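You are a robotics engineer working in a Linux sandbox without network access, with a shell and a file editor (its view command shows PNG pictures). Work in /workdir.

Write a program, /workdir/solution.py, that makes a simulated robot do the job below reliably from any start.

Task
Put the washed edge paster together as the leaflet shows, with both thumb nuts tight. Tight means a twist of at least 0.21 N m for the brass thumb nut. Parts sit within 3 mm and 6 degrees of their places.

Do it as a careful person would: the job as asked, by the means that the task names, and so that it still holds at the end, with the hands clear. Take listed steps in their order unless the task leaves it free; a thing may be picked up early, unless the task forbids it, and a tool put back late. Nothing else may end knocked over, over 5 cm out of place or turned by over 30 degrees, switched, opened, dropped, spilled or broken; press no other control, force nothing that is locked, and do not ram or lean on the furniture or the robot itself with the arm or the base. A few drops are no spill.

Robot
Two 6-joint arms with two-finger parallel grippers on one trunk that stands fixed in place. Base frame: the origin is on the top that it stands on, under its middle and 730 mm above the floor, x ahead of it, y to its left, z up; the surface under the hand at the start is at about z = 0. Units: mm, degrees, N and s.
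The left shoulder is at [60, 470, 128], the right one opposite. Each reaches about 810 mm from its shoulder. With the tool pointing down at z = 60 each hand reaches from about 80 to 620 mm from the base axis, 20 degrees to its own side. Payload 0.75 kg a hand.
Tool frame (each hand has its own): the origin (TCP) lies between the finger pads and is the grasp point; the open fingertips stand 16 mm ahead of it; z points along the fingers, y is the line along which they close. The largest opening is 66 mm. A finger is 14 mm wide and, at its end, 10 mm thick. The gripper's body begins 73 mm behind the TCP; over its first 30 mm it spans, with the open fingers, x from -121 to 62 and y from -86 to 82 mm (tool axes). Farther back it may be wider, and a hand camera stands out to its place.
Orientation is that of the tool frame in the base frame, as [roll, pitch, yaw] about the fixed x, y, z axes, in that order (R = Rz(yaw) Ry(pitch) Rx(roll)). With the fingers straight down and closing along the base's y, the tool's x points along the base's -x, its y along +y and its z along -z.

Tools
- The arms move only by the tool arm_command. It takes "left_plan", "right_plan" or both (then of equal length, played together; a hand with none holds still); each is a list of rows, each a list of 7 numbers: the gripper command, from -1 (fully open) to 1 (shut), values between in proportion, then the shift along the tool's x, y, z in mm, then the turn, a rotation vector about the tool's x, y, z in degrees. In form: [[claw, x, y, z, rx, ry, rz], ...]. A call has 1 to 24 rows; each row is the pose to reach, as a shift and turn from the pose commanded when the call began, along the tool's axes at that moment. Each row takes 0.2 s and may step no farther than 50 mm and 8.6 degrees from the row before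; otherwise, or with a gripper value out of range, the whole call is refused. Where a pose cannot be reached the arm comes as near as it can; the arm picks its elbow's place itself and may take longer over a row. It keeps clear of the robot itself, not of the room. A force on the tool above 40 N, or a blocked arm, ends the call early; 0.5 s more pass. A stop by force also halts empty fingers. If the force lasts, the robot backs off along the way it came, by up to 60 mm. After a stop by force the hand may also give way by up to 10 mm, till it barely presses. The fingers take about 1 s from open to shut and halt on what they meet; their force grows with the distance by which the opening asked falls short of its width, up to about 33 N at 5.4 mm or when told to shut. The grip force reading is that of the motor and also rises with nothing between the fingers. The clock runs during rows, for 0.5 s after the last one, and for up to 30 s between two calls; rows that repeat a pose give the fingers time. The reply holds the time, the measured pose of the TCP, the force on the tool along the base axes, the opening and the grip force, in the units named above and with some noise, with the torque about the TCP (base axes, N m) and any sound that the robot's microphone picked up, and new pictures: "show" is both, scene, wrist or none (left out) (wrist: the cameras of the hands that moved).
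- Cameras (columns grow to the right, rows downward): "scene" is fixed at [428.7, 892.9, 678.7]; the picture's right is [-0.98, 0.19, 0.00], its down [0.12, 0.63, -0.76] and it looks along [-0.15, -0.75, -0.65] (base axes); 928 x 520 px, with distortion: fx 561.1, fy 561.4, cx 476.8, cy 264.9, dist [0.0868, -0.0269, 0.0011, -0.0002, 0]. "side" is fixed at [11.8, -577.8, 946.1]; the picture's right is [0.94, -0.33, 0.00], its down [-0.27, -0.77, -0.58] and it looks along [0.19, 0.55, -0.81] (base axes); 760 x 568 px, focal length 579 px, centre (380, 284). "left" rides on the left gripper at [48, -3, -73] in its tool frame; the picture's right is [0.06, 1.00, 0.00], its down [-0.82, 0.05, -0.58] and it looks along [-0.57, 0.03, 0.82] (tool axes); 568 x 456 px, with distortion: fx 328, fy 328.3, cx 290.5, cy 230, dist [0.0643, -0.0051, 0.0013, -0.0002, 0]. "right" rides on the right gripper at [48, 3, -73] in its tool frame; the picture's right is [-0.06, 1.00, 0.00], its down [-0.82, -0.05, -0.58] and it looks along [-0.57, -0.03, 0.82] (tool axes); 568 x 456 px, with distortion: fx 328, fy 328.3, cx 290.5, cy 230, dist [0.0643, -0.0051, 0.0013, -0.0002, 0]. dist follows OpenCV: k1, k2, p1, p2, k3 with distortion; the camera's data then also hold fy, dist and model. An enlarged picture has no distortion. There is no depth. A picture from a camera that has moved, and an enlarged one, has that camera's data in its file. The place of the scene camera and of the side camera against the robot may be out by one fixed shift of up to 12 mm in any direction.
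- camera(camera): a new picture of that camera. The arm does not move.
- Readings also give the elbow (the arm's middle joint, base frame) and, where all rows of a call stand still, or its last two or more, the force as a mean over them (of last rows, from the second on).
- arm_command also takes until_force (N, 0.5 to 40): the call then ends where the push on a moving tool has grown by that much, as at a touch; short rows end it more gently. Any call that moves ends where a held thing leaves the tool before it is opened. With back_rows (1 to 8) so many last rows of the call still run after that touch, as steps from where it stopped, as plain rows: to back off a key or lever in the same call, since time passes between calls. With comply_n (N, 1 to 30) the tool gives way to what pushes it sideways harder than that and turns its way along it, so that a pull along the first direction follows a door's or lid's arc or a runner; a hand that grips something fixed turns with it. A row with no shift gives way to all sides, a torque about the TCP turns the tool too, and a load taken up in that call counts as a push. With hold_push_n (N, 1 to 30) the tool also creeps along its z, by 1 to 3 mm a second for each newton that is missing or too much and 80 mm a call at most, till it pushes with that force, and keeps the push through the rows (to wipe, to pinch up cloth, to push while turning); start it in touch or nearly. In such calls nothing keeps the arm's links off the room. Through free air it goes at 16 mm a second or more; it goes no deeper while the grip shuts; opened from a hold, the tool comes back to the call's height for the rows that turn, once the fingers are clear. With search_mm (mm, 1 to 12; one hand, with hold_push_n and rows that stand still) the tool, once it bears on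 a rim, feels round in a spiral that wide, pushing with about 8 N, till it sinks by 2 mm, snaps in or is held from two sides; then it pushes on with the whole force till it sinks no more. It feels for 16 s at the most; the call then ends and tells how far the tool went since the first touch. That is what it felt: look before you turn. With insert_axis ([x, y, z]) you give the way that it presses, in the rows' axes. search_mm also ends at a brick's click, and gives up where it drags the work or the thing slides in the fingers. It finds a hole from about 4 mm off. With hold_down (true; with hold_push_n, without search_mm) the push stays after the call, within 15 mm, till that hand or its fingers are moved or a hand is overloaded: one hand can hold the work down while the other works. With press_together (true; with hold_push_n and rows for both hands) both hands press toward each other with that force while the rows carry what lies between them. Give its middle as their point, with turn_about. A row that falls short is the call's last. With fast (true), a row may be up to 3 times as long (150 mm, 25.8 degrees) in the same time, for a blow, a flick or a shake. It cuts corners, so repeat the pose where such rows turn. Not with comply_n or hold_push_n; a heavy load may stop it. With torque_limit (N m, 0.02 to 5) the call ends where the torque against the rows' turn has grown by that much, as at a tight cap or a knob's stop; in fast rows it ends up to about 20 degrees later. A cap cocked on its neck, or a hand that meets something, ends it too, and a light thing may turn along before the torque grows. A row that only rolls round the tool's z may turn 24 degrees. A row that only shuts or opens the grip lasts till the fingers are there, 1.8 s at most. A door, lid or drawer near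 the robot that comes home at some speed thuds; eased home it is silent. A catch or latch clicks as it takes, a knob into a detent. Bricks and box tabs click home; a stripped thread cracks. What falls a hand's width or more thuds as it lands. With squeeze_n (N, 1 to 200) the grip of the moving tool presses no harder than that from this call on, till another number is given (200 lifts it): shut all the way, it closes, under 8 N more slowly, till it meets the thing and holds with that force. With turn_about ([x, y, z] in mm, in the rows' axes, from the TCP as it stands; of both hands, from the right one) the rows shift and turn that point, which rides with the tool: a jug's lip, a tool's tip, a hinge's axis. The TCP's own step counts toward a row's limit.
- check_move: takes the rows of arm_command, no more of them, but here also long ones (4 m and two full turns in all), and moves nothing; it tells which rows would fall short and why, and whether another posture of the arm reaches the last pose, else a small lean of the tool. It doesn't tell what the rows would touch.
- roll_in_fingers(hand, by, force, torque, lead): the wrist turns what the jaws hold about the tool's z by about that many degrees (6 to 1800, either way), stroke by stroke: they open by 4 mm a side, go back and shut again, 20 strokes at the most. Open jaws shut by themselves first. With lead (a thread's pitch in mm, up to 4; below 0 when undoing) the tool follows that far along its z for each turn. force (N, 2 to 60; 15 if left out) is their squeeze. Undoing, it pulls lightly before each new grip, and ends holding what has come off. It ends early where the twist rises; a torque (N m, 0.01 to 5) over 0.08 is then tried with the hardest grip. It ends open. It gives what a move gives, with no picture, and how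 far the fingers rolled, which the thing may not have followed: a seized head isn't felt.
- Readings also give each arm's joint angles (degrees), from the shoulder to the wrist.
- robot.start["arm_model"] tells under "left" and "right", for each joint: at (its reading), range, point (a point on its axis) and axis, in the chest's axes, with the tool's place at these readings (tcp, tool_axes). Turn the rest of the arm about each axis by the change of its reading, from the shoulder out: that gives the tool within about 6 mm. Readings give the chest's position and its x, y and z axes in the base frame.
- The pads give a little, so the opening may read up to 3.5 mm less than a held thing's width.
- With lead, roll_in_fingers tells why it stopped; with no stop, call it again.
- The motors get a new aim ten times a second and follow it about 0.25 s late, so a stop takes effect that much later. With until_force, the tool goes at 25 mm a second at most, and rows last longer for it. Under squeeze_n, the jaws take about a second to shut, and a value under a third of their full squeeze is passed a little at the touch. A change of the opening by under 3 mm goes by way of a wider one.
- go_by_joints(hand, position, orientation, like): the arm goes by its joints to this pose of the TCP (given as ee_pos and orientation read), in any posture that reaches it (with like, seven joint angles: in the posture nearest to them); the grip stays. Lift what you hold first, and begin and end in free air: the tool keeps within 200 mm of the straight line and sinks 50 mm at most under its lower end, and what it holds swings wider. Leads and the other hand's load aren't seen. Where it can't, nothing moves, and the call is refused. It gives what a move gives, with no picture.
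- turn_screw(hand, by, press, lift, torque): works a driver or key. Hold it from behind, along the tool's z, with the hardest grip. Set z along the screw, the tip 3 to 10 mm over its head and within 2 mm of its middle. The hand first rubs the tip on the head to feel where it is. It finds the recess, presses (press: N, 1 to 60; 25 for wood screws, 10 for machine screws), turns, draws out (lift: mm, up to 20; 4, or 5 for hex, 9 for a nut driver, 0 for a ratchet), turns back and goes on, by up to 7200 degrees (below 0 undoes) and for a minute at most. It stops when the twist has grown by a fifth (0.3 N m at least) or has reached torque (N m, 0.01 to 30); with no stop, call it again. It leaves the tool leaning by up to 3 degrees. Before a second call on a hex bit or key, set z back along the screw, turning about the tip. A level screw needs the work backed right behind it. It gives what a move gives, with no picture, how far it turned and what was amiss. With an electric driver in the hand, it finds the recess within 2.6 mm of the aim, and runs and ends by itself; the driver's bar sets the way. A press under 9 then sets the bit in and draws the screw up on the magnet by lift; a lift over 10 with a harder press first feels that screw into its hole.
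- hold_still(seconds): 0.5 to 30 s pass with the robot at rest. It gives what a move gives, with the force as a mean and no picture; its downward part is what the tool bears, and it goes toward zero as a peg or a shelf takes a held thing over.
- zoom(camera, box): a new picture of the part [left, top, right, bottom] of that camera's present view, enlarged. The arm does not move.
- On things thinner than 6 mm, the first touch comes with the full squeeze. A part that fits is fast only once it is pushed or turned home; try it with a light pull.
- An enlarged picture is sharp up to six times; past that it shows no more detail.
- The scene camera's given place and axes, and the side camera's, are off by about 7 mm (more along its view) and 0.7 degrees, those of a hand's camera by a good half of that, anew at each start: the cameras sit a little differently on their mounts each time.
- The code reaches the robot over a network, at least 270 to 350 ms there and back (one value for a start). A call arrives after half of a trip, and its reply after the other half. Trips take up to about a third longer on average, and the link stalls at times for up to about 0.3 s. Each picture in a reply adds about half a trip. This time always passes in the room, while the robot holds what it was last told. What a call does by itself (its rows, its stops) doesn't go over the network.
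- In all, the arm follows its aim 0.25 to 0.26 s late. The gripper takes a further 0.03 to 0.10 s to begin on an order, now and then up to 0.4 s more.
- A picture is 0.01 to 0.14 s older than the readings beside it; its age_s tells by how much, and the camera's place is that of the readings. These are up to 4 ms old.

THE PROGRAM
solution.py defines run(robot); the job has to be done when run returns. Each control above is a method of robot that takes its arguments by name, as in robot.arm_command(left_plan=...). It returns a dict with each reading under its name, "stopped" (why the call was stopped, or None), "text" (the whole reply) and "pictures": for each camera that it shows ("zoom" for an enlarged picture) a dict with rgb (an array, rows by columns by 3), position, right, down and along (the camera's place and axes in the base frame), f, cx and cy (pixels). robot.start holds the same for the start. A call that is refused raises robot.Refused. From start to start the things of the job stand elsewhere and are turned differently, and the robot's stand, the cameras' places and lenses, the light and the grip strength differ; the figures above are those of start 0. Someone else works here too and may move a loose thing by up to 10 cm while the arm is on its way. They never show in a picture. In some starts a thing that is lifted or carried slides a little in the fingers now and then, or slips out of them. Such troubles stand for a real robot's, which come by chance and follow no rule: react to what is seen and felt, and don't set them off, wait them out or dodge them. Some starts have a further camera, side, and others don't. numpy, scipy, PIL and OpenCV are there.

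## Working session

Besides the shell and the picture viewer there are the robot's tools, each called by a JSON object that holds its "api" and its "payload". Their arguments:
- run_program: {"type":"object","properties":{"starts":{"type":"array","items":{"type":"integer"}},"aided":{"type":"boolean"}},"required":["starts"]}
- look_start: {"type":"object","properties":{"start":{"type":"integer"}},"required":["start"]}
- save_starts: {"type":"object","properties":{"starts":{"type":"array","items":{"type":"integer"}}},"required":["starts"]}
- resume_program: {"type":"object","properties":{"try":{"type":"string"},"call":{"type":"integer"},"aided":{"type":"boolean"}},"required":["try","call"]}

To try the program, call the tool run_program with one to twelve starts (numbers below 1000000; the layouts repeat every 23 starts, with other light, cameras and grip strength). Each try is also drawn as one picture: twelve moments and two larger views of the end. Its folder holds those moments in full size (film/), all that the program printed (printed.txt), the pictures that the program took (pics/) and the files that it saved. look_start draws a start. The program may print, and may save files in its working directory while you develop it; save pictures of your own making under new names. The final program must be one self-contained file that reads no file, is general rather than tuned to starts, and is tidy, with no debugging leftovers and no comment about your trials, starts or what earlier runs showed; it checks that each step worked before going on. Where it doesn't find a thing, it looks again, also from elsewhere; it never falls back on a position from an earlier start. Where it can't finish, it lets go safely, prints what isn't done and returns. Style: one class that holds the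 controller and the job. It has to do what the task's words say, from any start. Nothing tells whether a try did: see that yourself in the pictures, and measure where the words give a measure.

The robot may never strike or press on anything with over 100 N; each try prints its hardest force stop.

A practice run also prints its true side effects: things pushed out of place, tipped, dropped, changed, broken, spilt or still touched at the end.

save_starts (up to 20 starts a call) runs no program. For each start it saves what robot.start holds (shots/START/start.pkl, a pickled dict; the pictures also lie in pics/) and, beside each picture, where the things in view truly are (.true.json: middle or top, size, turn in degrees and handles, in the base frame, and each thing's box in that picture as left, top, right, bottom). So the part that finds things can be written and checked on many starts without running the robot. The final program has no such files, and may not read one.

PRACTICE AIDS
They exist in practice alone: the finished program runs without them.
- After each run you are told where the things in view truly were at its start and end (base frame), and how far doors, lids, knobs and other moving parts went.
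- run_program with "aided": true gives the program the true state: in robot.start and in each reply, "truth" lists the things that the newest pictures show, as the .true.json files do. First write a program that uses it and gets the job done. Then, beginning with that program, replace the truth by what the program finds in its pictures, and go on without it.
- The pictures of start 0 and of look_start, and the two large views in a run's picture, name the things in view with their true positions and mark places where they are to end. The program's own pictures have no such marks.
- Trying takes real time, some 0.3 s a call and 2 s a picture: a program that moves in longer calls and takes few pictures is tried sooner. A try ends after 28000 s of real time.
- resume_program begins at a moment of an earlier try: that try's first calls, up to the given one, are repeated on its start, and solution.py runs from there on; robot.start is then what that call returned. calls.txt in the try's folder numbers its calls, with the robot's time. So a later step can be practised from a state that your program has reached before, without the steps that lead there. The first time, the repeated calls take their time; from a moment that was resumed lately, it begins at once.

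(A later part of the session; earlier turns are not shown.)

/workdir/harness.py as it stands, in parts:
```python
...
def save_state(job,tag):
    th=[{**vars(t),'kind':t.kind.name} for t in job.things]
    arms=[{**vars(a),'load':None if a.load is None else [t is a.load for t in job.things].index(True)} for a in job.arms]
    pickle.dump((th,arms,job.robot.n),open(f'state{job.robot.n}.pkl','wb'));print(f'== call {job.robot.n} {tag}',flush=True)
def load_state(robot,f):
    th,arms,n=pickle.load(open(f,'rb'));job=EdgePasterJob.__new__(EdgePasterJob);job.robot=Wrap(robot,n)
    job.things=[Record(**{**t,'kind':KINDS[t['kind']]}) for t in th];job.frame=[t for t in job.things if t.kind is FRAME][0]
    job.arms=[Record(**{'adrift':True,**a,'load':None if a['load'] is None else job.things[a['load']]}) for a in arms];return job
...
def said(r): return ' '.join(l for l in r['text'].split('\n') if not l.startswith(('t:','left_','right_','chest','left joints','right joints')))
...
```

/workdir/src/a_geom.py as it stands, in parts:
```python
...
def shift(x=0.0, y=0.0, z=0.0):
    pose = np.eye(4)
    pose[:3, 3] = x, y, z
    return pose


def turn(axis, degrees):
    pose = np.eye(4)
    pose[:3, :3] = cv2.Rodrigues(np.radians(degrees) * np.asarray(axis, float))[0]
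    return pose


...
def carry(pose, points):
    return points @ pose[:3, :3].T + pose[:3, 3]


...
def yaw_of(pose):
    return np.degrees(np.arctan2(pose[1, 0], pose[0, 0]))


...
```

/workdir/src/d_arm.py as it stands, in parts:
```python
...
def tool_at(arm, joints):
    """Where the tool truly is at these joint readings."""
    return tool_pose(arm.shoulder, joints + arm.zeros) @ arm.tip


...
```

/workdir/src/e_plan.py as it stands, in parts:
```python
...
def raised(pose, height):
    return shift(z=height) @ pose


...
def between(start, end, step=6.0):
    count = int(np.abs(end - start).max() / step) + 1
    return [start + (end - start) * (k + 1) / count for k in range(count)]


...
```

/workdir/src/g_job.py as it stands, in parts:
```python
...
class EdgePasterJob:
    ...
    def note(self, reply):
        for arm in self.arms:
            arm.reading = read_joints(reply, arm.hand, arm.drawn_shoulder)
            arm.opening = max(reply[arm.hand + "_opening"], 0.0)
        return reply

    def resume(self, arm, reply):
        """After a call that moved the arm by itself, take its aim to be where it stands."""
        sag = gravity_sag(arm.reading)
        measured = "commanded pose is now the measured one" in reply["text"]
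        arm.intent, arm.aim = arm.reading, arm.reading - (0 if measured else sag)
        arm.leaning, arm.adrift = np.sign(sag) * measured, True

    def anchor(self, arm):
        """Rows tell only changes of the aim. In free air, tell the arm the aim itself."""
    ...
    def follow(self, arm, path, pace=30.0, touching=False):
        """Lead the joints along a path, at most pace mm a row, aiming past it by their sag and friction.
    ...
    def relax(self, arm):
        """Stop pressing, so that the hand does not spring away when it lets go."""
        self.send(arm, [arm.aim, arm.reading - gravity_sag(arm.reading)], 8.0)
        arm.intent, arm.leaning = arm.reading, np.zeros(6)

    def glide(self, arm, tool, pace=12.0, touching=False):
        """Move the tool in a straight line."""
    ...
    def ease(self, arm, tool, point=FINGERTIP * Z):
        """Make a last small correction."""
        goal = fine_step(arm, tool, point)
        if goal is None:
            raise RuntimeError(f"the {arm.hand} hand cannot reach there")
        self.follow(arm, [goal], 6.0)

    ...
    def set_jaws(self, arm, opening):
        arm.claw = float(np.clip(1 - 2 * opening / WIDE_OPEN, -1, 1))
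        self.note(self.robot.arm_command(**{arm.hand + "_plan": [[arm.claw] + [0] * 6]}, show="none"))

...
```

View /workdir/v/a.jpg

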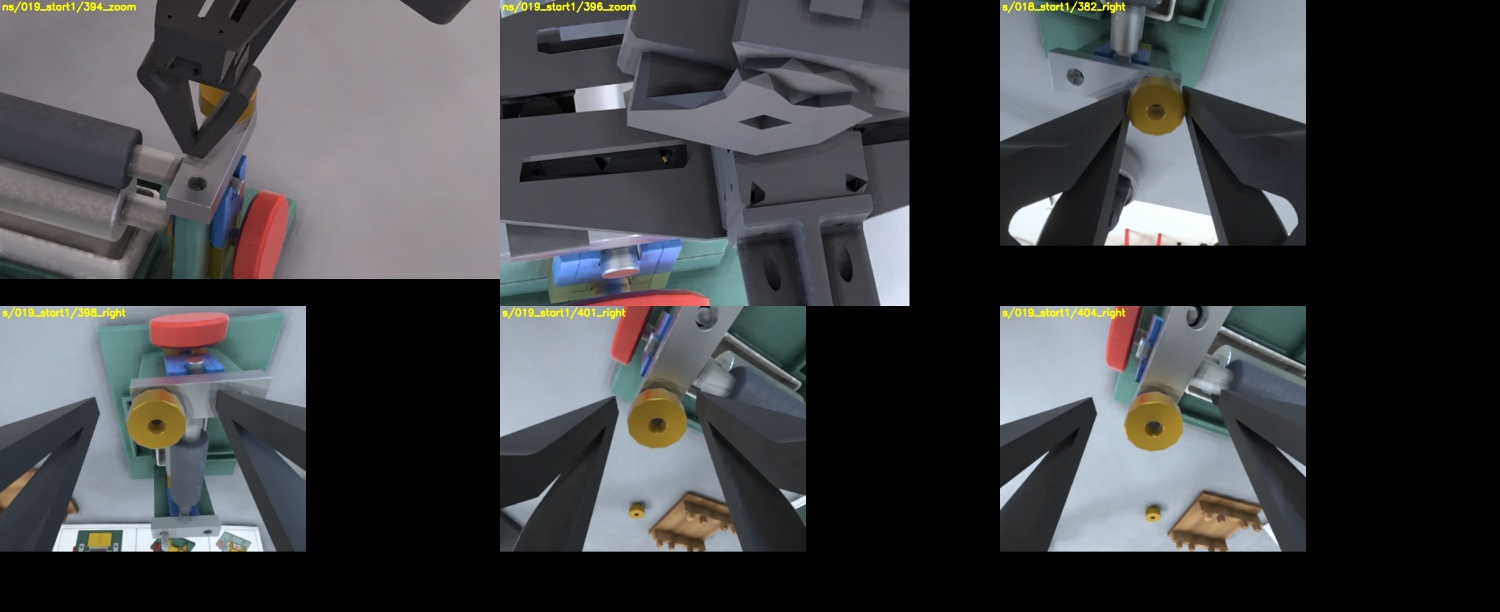

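```bash
cd /workdir; cat > solution.py <<'E'
exec(open('/workdir/harness.py').read())
def run(robot):
    job=load_state(robot,'/workdir/runs/018_start1/state334.pkl');arm=job.arms[1]
    for by,tq in ((720,0.3),(90,0.3),(90,0.3),(90,0.45),(90,0.6),(180,0.9)):
        r=job.note(job.robot.roll_in_fingers(hand=arm.hand,by=by,lead=1.5,torque=tq));print(tq,r['t'],said(r),arm.reading[5],arm.opening,r['right_wrist_torque'],carry(inv(job.frame.pose),tool_at(arm,arm.reading)[:3,3]))
        r=job.robot.camera(camera=arm.hand);print([(t['name'][:9],t['yaw'],t['foot_top_z'][0]) for t in r['truth'] if t['centre'][2]>55 and abs(t['centre'][0]-200)<80])
E
tail -1 runs/019_start1/calls.txt
```

```text
351 970.2 s camera
```

{"api": "resume_program", "payload": {"try": "019_start1", "call": 351, "aided": true}}

```text
start 1: the program ran to its end; ended at 1051 s after 12 calls; force stops 0; side effects: wr keeper is still touched; wr nut is still touched; picture: runs/020_start1/film.png
truly, at the start (base frame, mm): edge paster frame middle [258.0, 18.0, 59.0], turned -174.0 degrees; white paste trough middle [294.0, 238.0, 13.0], turned 25.0 degrees; brass bearing middle [377.0, 366.0, 12.0], turned 37.0 degrees; blue bearing middle [167.0, 364.0, 17.0], turned -93.0 degrees; keeper plate middle [425.0, -7.0, 6.0], turned 124.0 degrees; brass bearing middle [477.0, 65.0, 12.0], turned -82.0 degrees; blue bearing middle [404.0, 167.0, 17.0], turned 2.0 degrees; keeper plate middle [200.0, -279.0, 6.0], turned -2.0 degrees; steel paste roller middle [394.0, -250.0, 34.0], turned -84.0 degrees; grey rubber roller middle [188.0, -175.0, 15.0], turned 178.0 degrees; red paste wiper middle [196.0, 202.0, 38.0], turned -109.0 degrees; yellow feed table middle [426.0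, 255.0, 39.0], turned 19.0 degrees; brass thumb nut middle [305.0, -253.0, 9.0], turned -25.0 degrees; brass thumb nut middle [218.0, -108.0, 9.0], turned -156.0 degrees; roller cradle middle [428.0, -236.0, 18.0], turned -84.0 degrees; leaflet middle [624.0, 6.0, 133.0], turned -90.0 degrees
truly, at the end (base frame, mm): edge paster frame middle [258.0, 17.0, 59.0], turned -174.0 degrees; white paste trough middle [259.0, 9.0, 27.0], turned 6.0 degrees; brass bearing middle [181.0, 1.0, 46.0], turned 6.0 degrees; blue bearing middle [181.0, 1.0, 75.0], turned 6.0 degrees; keeper plate middle [335.0, 17.0, 99.0], turned -173.0 degrees; brass bearing middle [337.0, 18.0, 46.0], turned 6.0 degrees; blue bearing middle [337.0, 18.0, 75.0], turned 6.0 degrees; keeper plate middle [181.0, 2.0, 99.0], turned 10.0 degrees; steel paste roller middle [250.0, 9.0, 52.0], turned -174.0 degrees; grey rubber roller middle [257.0, 10.0, 86.0], turned 6.0 degrees; red paste wiper middle [196.0, 202.0, 38.0], turned -109.0 degrees; yellow feed table middle [426.0, 255.0, 39.0], turned 19.0 degrees; brass thumb nut middle [305.0, -253.0, 9.0], turned -25.0 degrees; brass thumb nut middle [184.0, -22.0, 114.0], turned -115.0 degrees; letter a block middle [323.0, 586.0, 14.0], turned -90.0 degrees; letter e block middle [255.0, 586.0, 14.0], turned -96.0 degrees
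0.3 1035.9 fingers rolled: 119.0 strokes: 2 stopped: the grip shut on nothing 115.7 28.2 [0.03, 0.07, -0.06] [ 77.85  31.53 122.06]
[('edge past', -174.0, 0.0), ('blue bear', 6.0, 58.0), ('keeper pl', 10.0, 93.0), ('grey rubb', 6.0, 68.0), ('brass thu', -115.0, 105.0)]
0.3 1038.8 fingers rolled: 0.0 strokes: 0 stopped: the jaws are shut, and hold nothing 115.7 28.2 [0.02, 0.14, -0.05] [ 77.88  31.53 122.05]
[('edge past', -174.0, 0.0), ('blue bear', 6.0, 58.0), ('keeper pl', 10.0, 93.0), ('grey rubb', 6.0, 68.0), ('brass thu', -115.0, 105.0)]
0.3 1041.6 fingers rolled: 0.0 strokes: 0 stopped: the jaws are shut, and hold nothing 115.7 28.2 [0.06, 0.12, -0.07] [ 77.87  31.53 122.08]
[('edge past', -174.0, 0.0), ('blue bear', 6.0, 58.0), ('keeper pl', 10.0, 93.0), ('grey rubb', 6.0, 68.0), ('brass thu', -115.0, 105.0)]
0.45 1044.5 fingers rolled: 0.0 strokes: 0 stopped: the jaws are shut, and hold nothing 115.7 28.2 [0.05, 0.12, -0.06] [ 77.8   31.57 122.02]
[('edge past', -174.0, 0.0), ('blue bear', 6.0, 58.0), ('keeper pl', 10.0, 93.0), ('grey rubb', 6.0, 68.0), ('brass thu', -115.0, 105.0)]
0.6 1047.3 fingers rolled: 0.0 strokes: 0 stopped: the jaws are shut, and hold nothing 115.7 28.2 [-0.27, 0.04, -0.03] [ 77.75  31.6  122.1 ]
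[('edge past', -174.0, 0.0), ('blue bear', 6.0, 58.0), ('keeper pl', 10.0, 93.0), ('grey rubb', 6.0, 68.0), ('brass thu', -115.0, 105.0)]
0.9 1050.2 fingers rolled: 0.0 strokes: 0 stopped: the jaws are shut, and hold nothing 115.7 28.2 [0.03, 0.09, -0.05] [ 77.74  31.6  122.14]
[('edge past', -174.0, 0.0), ('blue bear', 6.0, 58.0), ('keeper pl', 10.0, 93.0), ('grey rubb', 6.0, 68.0), ('brass thu', -115.0, 105.0)]
```

```bash
cd /workdir; cat > solution.py <<'E'
exec(open('/workdir/harness.py').read())
def run(robot):
    job=load_state(robot,'/workdir/runs/018_start1/state334.pkl');arm=job.arms[1];arm.load=None;arm.claw=-1
    r=job.note(job.robot.hold_still(seconds=0.5));job.resume(arm,r)
    job.glide(arm,raised(tool_at(arm,arm.reading),40));job.anchor(arm);print(arm.adrift)
    q=arm.reading.copy();q[5]=-100;job.follow(arm,between(arm.reading,q))
    T=tool_at(arm,arm.reading);T[:3,3]=carry(job.frame.pose,np.array([78,31,128.]));T=shift(*T[:3,3])@turn(Z,yaw_of(T)+180)@DOWN
    for h in(12,4): job.glide(arm,raised(T,h))
    job.ease(arm,T);job.relax(arm);job.set_jaws(arm,0);print(arm.opening,carry(inv(job.frame.pose),tool_at(arm,arm.reading)[:3,3]))
    save_state(job,'gripped')
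    out=[]
    for k in range(44):
        r=job.note(job.robot.arm_command(right_plan=[[1,0,0,0,0,0,3]]*4,show='wrist' if k%4==3 else 'none'))
        y=[t['yaw'] for t in r.get('truth',[]) if 'thumb' in t['name'] and t['centre'][2]>55] if k%4==3 else ''
        out.append(f"{arm.reading[5]:.1f}:{r['right_wrist_torque'][2]:.2f}/{arm.opening}{y}")
        if 'sound' in r['text'] or 'crack' in r['text']: print(k,said(r))
    print(*out);print(said(r))
E
```

```text
(no output)
```

{"api": "resume_program", "payload": {"try": "019_start1", "call": 351, "aided": true}}

```text
start 1: the program ran to its end; ended at 1080 s after 54 calls; force stops 0; side effects: wr nut is still touched; picture: runs/021_start1/film.png
truly, at the start (base frame, mm): edge paster frame middle [258.0, 18.0, 59.0], turned -174.0 degrees; white paste trough middle [294.0, 238.0, 13.0], turned 25.0 degrees; brass bearing middle [377.0, 366.0, 12.0], turned 37.0 degrees; blue bearing middle [167.0, 364.0, 17.0], turned -93.0 degrees; keeper plate middle [425.0, -7.0, 6.0], turned 124.0 degrees; brass bearing middle [477.0, 65.0, 12.0], turned -82.0 degrees; blue bearing middle [404.0, 167.0, 17.0], turned 2.0 degrees; keeper plate middle [200.0, -279.0, 6.0], turned -2.0 degrees; steel paste roller middle [394.0, -250.0, 34.0], turned -84.0 degrees; grey rubber roller middle [188.0, -175.0, 15.0], turned 178.0 degrees; red paste wiper middle [196.0, 202.0, 38.0], turned -109.0 degrees; yellow feed table middle [426.0, 255.0, 39.0], turned 19.0 degrees; brass thumb nut middle [305.0, -253.0, 9.0], turned -25.0 degrees; brass thumb nut middle [218.0, -108.0, 9.0], turned -156.0 degrees; roller cradle middle [428.0, -236.0, 18.0], turned -84.0 degrees; leaflet middle [624.0, 6.0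, 133.0], turned -90.0 degrees
truly, at the end (base frame, mm): edge paster frame middle [258.0, 17.0, 59.0], turned -174.0 degrees; white paste trough middle [259.0, 9.0, 27.0], turned 6.0 degrees; brass bearing middle [181.0, 1.0, 46.0], turned 6.0 degrees; blue bearing middle [181.0, 1.0, 75.0], turned 6.0 degrees; keeper plate middle [335.0, 17.0, 99.0], turned -173.0 degrees; brass bearing middle [337.0, 18.0, 46.0], turned 6.0 degrees; blue bearing middle [337.0, 18.0, 75.0], turned 6.0 degrees; keeper plate middle [182.0, 2.0, 99.0], turned 3.0 degrees; steel paste roller middle [250.0, 9.0, 52.0], turned -174.0 degrees; grey rubber roller middle [257.0, 10.0, 86.0], turned 6.0 degrees; red paste wiper middle [196.0, 202.0, 38.0], turned -109.0 degrees; yellow feed table middle [426.0, 255.0, 39.0], turned 19.0 degrees; brass thumb nut middle [305.0, -253.0, 9.0], turned -25.0 degrees; brass thumb nut middle [184.0, -22.0, 114.0], turned -126.0 degrees; letter a block middle [323.0, 586.0, 14.0], turned -90.0 degrees; letter e block middle [255.0, 586.0, 14.0], turned -96.0 degrees
False
26.7 [ 77.64  30.76 127.56]
== call 344 gripped
-96.7:0.03/26.7 -93.9:0.01/26.7 -91.1:0.02/26.7 -88.2:0.05/26.7[-7.0] -84.9:0.03/26.7 -82.0:0.06/26.7 -79.2:0.06/26.7 -76.2:0.01/26.7[-19.0] -72.9:0.05/26.7 -70.3:0.04/26.7 -67.4:0.04/26.7 -64.0:0.00/26.7[-31.0] -61.1:0.10/26.7 -58.4:0.05/26.7 -55.1:0.04/26.7 -51.9:0.03/26.7[-43.0] -49.0:0.05/26.7 -46.1:0.08/26.7 -43.3:0.07/26.7 -40.0:0.03/26.7[-55.0] -37.1:0.05/26.7 -33.9:0.04/26.7 -31.2:0.04/26.7 -28.2:0.05/26.7[-67.0] -25.0:0.06/26.7 -21.9:-0.01/26.7 -19.0:0.05/26.7 -16.1:0.06/26.7[-79.0] -13.1:0.09/26.7 -10.2:0.01/26.7 -7.1:0.06/26.6 -4.2:0.05/26.6[-90.0] -1.1:0.02/26.6 2.1:0.06/26.6 4.9:0.08/26.6 7.8:0.04/26.6[-102.0] 10.9:0.03/26.6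 14.0:0.03/26.6 17.0:0.02/26.6 19.9:0.03/26.6[-114.0] 22.8:0.04/26.6 26.0:0.08/26.6 28.9:0.01/26.6 31.7:0.07/26.6[-126.0]
```

```bash
cd /workdir; tail -1 runs/021_start1/calls.txt; cat > solution.py <<'E'
exec(open('/workdir/harness.py').read())
def run(robot):
    job=load_state(robot,'/workdir/runs/021_start1/state344.pkl');arm=job.arms[1]
    out=[]
    for k in range(42):
        r=job.note(job.robot.arm_command(right_plan=[[1,0,0,0,0,0,3]]*4,show='wrist' if k%4==3 else 'none'))
        y=[(t['yaw'],t['foot_top_z'][0]) for t in r.get('truth',[]) if ('thumb' in t['name'] or 'frame' in t['name']) and t['centre'][2]>55] if k%4==3 else ''
        out.append(f"{arm.reading[5]:.1f}:{r['right_wrist_torque'][2]:.2f}/{arm.opening}{y}")
        if 'sound' in r['text'] or 'crack' in r['text']: print(k,said(r))
    print(*out);print(said(r))
E
```

```text
405 1079.4 s arm_command
```

{"api": "resume_program", "payload": {"try": "021_start1", "call": 405, "aided": true}}

```text
start 1: the program ran to its end; ended at 1150 s after 42 calls; force stops 0; side effects: wr nut is still touched; picture: runs/022_start1/film.png
truly, at the start (base frame, mm): edge paster frame middle [258.0, 18.0, 59.0], turned -174.0 degrees; white paste trough middle [294.0, 238.0, 13.0], turned 25.0 degrees; brass bearing middle [377.0, 366.0, 12.0], turned 37.0 degrees; blue bearing middle [167.0, 364.0, 17.0], turned -93.0 degrees; keeper plate middle [425.0, -7.0, 6.0], turned 124.0 degrees; brass bearing middle [477.0, 65.0, 12.0], turned -82.0 degrees; blue bearing middle [404.0, 167.0, 17.0], turned 2.0 degrees; keeper plate middle [200.0, -279.0, 6.0], turned -2.0 degrees; steel paste roller middle [394.0, -250.0, 34.0], turned -84.0 degrees; grey rubber roller middle [188.0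, -175.0, 15.0], turned 178.0 degrees; red paste wiper middle [196.0, 202.0, 38.0], turned -109.0 degrees; yellow feed table middle [426.0, 255.0, 39.0], turned 19.0 degrees; brass thumb nut middle [305.0, -253.0, 9.0], turned -25.0 degrees; brass thumb nut middle [218.0, -108.0, 9.0], turned -156.0 degrees; roller cradle middle [428.0, -236.0, 18.0], turned -84.0 degrees; leaflet middle [624.0, 6.0, 133.0], turned -90.0 degrees
truly, at the end (base frame, mm): edge paster frame middle [258.0, 17.0, 59.0], turned -174.0 degrees; white paste trough middle [259.0, 9.0, 27.0], turned 6.0 degrees; brass bearing middle [181.0, 1.0, 46.0], turned 6.0 degrees; blue bearing middle [181.0, 1.0, 75.0], turned 6.0 degrees; keeper plate middle [335.0, 17.0, 99.0], turned -173.0 degrees; brass bearing middle [337.0, 18.0, 46.0], turned 6.0 degrees; blue bearing middle [337.0, 18.0, 75.0], turned 6.0 degrees; keeper plate middle [182.0, 2.0, 99.0], turned 3.0 degrees; steel paste roller middle [250.0, 9.0, 52.0], turned -174.0 degrees; grey rubber roller middle [257.0, 10.0, 86.0], turned 6.0 degrees; red paste wiper middle [196.0, 202.0, 38.0], turned -109.0 degrees; yellow feed table middle [426.0, 255.0, 39.0], turned 19.0 degrees; brass thumb nut middle [305.0, -253.0, 9.0], turned -25.0 degrees; brass thumb nut middle [184.0, -22.0, 113.0], turned 112.0 degrees; letter a block middle [323.0, 586.0, 14.0], turned -90.0 degrees; letter e block middle [255.0, 586.0, 14.0], turned -96.0 degrees
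35.0:0.02/26.7 38.2:0.05/26.7 41.1:0.04/26.7 43.9:0.03/26.1[(-174.0, 0.0), (-137.0, 105.0)] 46.8:0.04/26.1 49.9:0.00/26.1 53.0:0.03/26.1 56.1:0.01/26.1[(-174.0, 0.0), (-149.0, 105.0)] 59.1:0.00/26.1 62.0:0.09/26.1 65.1:0.02/26.1 67.8:0.06/26.1[(-174.0, 0.0), (-160.0, 105.0)] 70.9:0.03/26.1 73.8:0.05/26.1 76.9:0.05/26.1 79.9:0.06/26.1[(-174.0, 0.0), (-172.0, 105.0)] 82.9:0.04/26.1 86.1:0.06/26.1 88.8:0.08/26.1 91.9:0.04/26.1[(-174.0, 0.0), (176.0, 105.0)] 95.1:0.04/26.1 98.1:0.03/26.1 100.9:0.05/26.5 104.0:0.00/26.5[(-174.0, 0.0), (164.0, 105.0)] 106.9:0.05/26.5 109.9:0.08/26.5 112.7:0.04/26.5 115.9:0.06/26.5[(-174.0, 0.0), (153.0, 105.0)] 119.1:0.02/26.5 121.9:0.07/26.5 125.0:0.01/26.5 127.8:0.11/26.5[(-174.0, 0.0), (141.0, 105.0)] 130.8:0.07/26.5 133.8:0.01/26.5 136.8:0.03/26.5 139.8:0.06/26.5[(-174.0, 0.0), (129.0, 105.0)] 142.8:0.07/26.5 145.8:0.03/26.5 148.5:0.05/26.5 151.8:0.09/26.5[(-174.0, 0.0), (117.0, 105.0)] 155.0:0.05/26.5 157.5:0.09/26.5
```

```bash
cd /workdir; tail -1 runs/022_start1/calls.txt; cat > solution.py <<'E'
exec(open('/workdir/harness.py').read())
def run(robot):
    job=load_state(robot,'/workdir/runs/021_start1/state344.pkl');arm=job.arms[1]
    out=[]
    job.set_jaws(arm,40);c=arm.claw
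    r=job.robot.arm_command(right_plan=[[c,0,0,0,0,0,-23*k] for k in range(1,11)],show='wrist');print([(t['yaw']) for t in r['truth'] if 'thumb' in t['name']])
    job.set_jaws(arm,0)
    for k in range(40):
        r=job.note(job.robot.arm_command(right_plan=[[1,0,0,0,0,0,3]]*4,show='wrist' if k%4==3 else 'none'))
        y=[(t['yaw']) for t in r.get('truth',[]) if ('thumb' in t['name'] or 'frame' in t['name']) and t['centre'][2]>55] if k%4==3 else ''
        out.append(f"{arm.reading[5]:.1f}:{r['right_wrist_torque'][2]:.2f}/{arm.opening}{y}")
        if 'sound' in r['text'] or 'crack' in r['text']: print(k,said(r))
    print(*out);print(said(r))
E
```

```text
447 1150.2 s arm_command
```

{"api": "resume_program", "payload": {"try": "022_start1", "call": 447, "aided": true}}

```text
start 1: the program ran to its end; ended at 1223 s after 43 calls; force stops 0; side effects: wr nut is still touched; picture: runs/023_start1/film.png
truly, at the start (base frame, mm): edge paster frame middle [258.0, 18.0, 59.0], turned -174.0 degrees; white paste trough middle [294.0, 238.0, 13.0], turned 25.0 degrees; brass bearing middle [377.0, 366.0, 12.0], turned 37.0 degrees; blue bearing middle [167.0, 364.0, 17.0], turned -93.0 degrees; keeper plate middle [425.0, -7.0, 6.0], turned 124.0 degrees; brass bearing middle [477.0, 65.0, 12.0], turned -82.0 degrees; blue bearing middle [404.0, 167.0, 17.0], turned 2.0 degrees; keeper plate middle [200.0, -279.0, 6.0], turned -2.0 degrees; steel paste roller middle [394.0, -250.0, 34.0], turned -84.0 degrees; grey rubber roller middle [188.0, -175.0, 15.0], turned 178.0 degrees; red paste wiper middle [196.0, 202.0, 38.0], turned -109.0 degrees; yellow feed table middle [426.0, 255.0, 39.0], turned 19.0 degrees; brass thumb nut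 middle [305.0, -253.0, 9.0], turned -25.0 degrees; brass thumb nut middle [218.0, -108.0, 9.0], turned -156.0 degrees; roller cradle middle [428.0, -236.0, 18.0], turned -84.0 degrees; leaflet middle [624.0, 6.0, 133.0], turned -90.0 degrees
truly, at the end (base frame, mm): edge paster frame middle [258.0, 17.0, 59.0], turned -174.0 degrees; white paste trough middle [259.0, 9.0, 27.0], turned 6.0 degrees; brass bearing middle [181.0, 1.0, 46.0], turned 6.0 degrees; blue bearing middle [181.0, 1.0, 75.0], turned 6.0 degrees; keeper plate middle [335.0, 17.0, 99.0], turned -173.0 degrees; brass bearing middle [337.0, 18.0, 46.0], turned 6.0 degrees; blue bearing middle [337.0, 18.0, 75.0], turned 6.0 degrees; keeper plate middle [182.0, 2.0, 99.0], turned 3.0 degrees; steel paste roller middle [250.0, 9.0, 52.0], turned -174.0 degrees; grey rubber roller middle [257.0, 10.0, 86.0], turned 6.0 degrees; red paste wiper middle [196.0, 202.0, 38.0], turned -109.0 degrees; yellow feed table middle [426.0, 255.0, 39.0], turned 19.0 degrees; brass thumb nut middle [305.0, -253.0, 9.0], turned -25.0 degrees; brass thumb nut middle [184.0, -22.0, 113.0], turned 85.0 degrees; letter a block middle [323.0, 586.0, 14.0], turned -90.0 degrees; letter e block middle [255.0, 586.0, 14.0], turned -96.0 degrees
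[-25.0, 111.0]
-69.6:0.07/26.9 -66.5:0.15/26.9 -63.9:0.19/26.9 -61.2:0.20/26.9[-174.0, 101.0] -58.4:0.27/26.9 -55.9:0.34/27.0 -52.7:0.30/26.9 -49.6:0.25/26.9[-174.0, 95.0] -46.4:0.25/26.9 -43.0:0.20/27.0 -39.9:0.15/26.9 -36.4:0.11/26.6[-174.0, 94.0] -34.2:0.25/26.4 -31.8:0.38/26.4 -29.3:0.42/26.4 -26.7:0.46/26.6[-174.0, 91.0] -23.3:0.38/26.4 -19.8:0.38/27.0 -16.9:0.30/27.0 -13.4:0.26/27.0[-174.0, 90.0] -10.2:0.23/27.0 -7.0:0.21/26.9 -3.5:0.15/26.9 -0.8:0.12/26.4[-174.0, 89.0] 1.6:0.26/26.5 3.9:0.36/26.5 6.3:0.42/26.5 9.8:0.37/26.9[-174.0, 88.0] 13.2:0.35/26.9 16.4:0.31/27.0 19.7:0.27/27.0 23.0:0.25/27.0[-174.0, 87.0] 26.2:0.18/26.9 30.0:0.06/26.3 32.0:0.20/26.3 34.3:0.32/26.3[-174.0, 87.0] 36.7:0.42/26.3 39.5:0.49/26.3 42.7:0.36/26.8 46.2:0.31/26.9[-174.0, 85.0]
```

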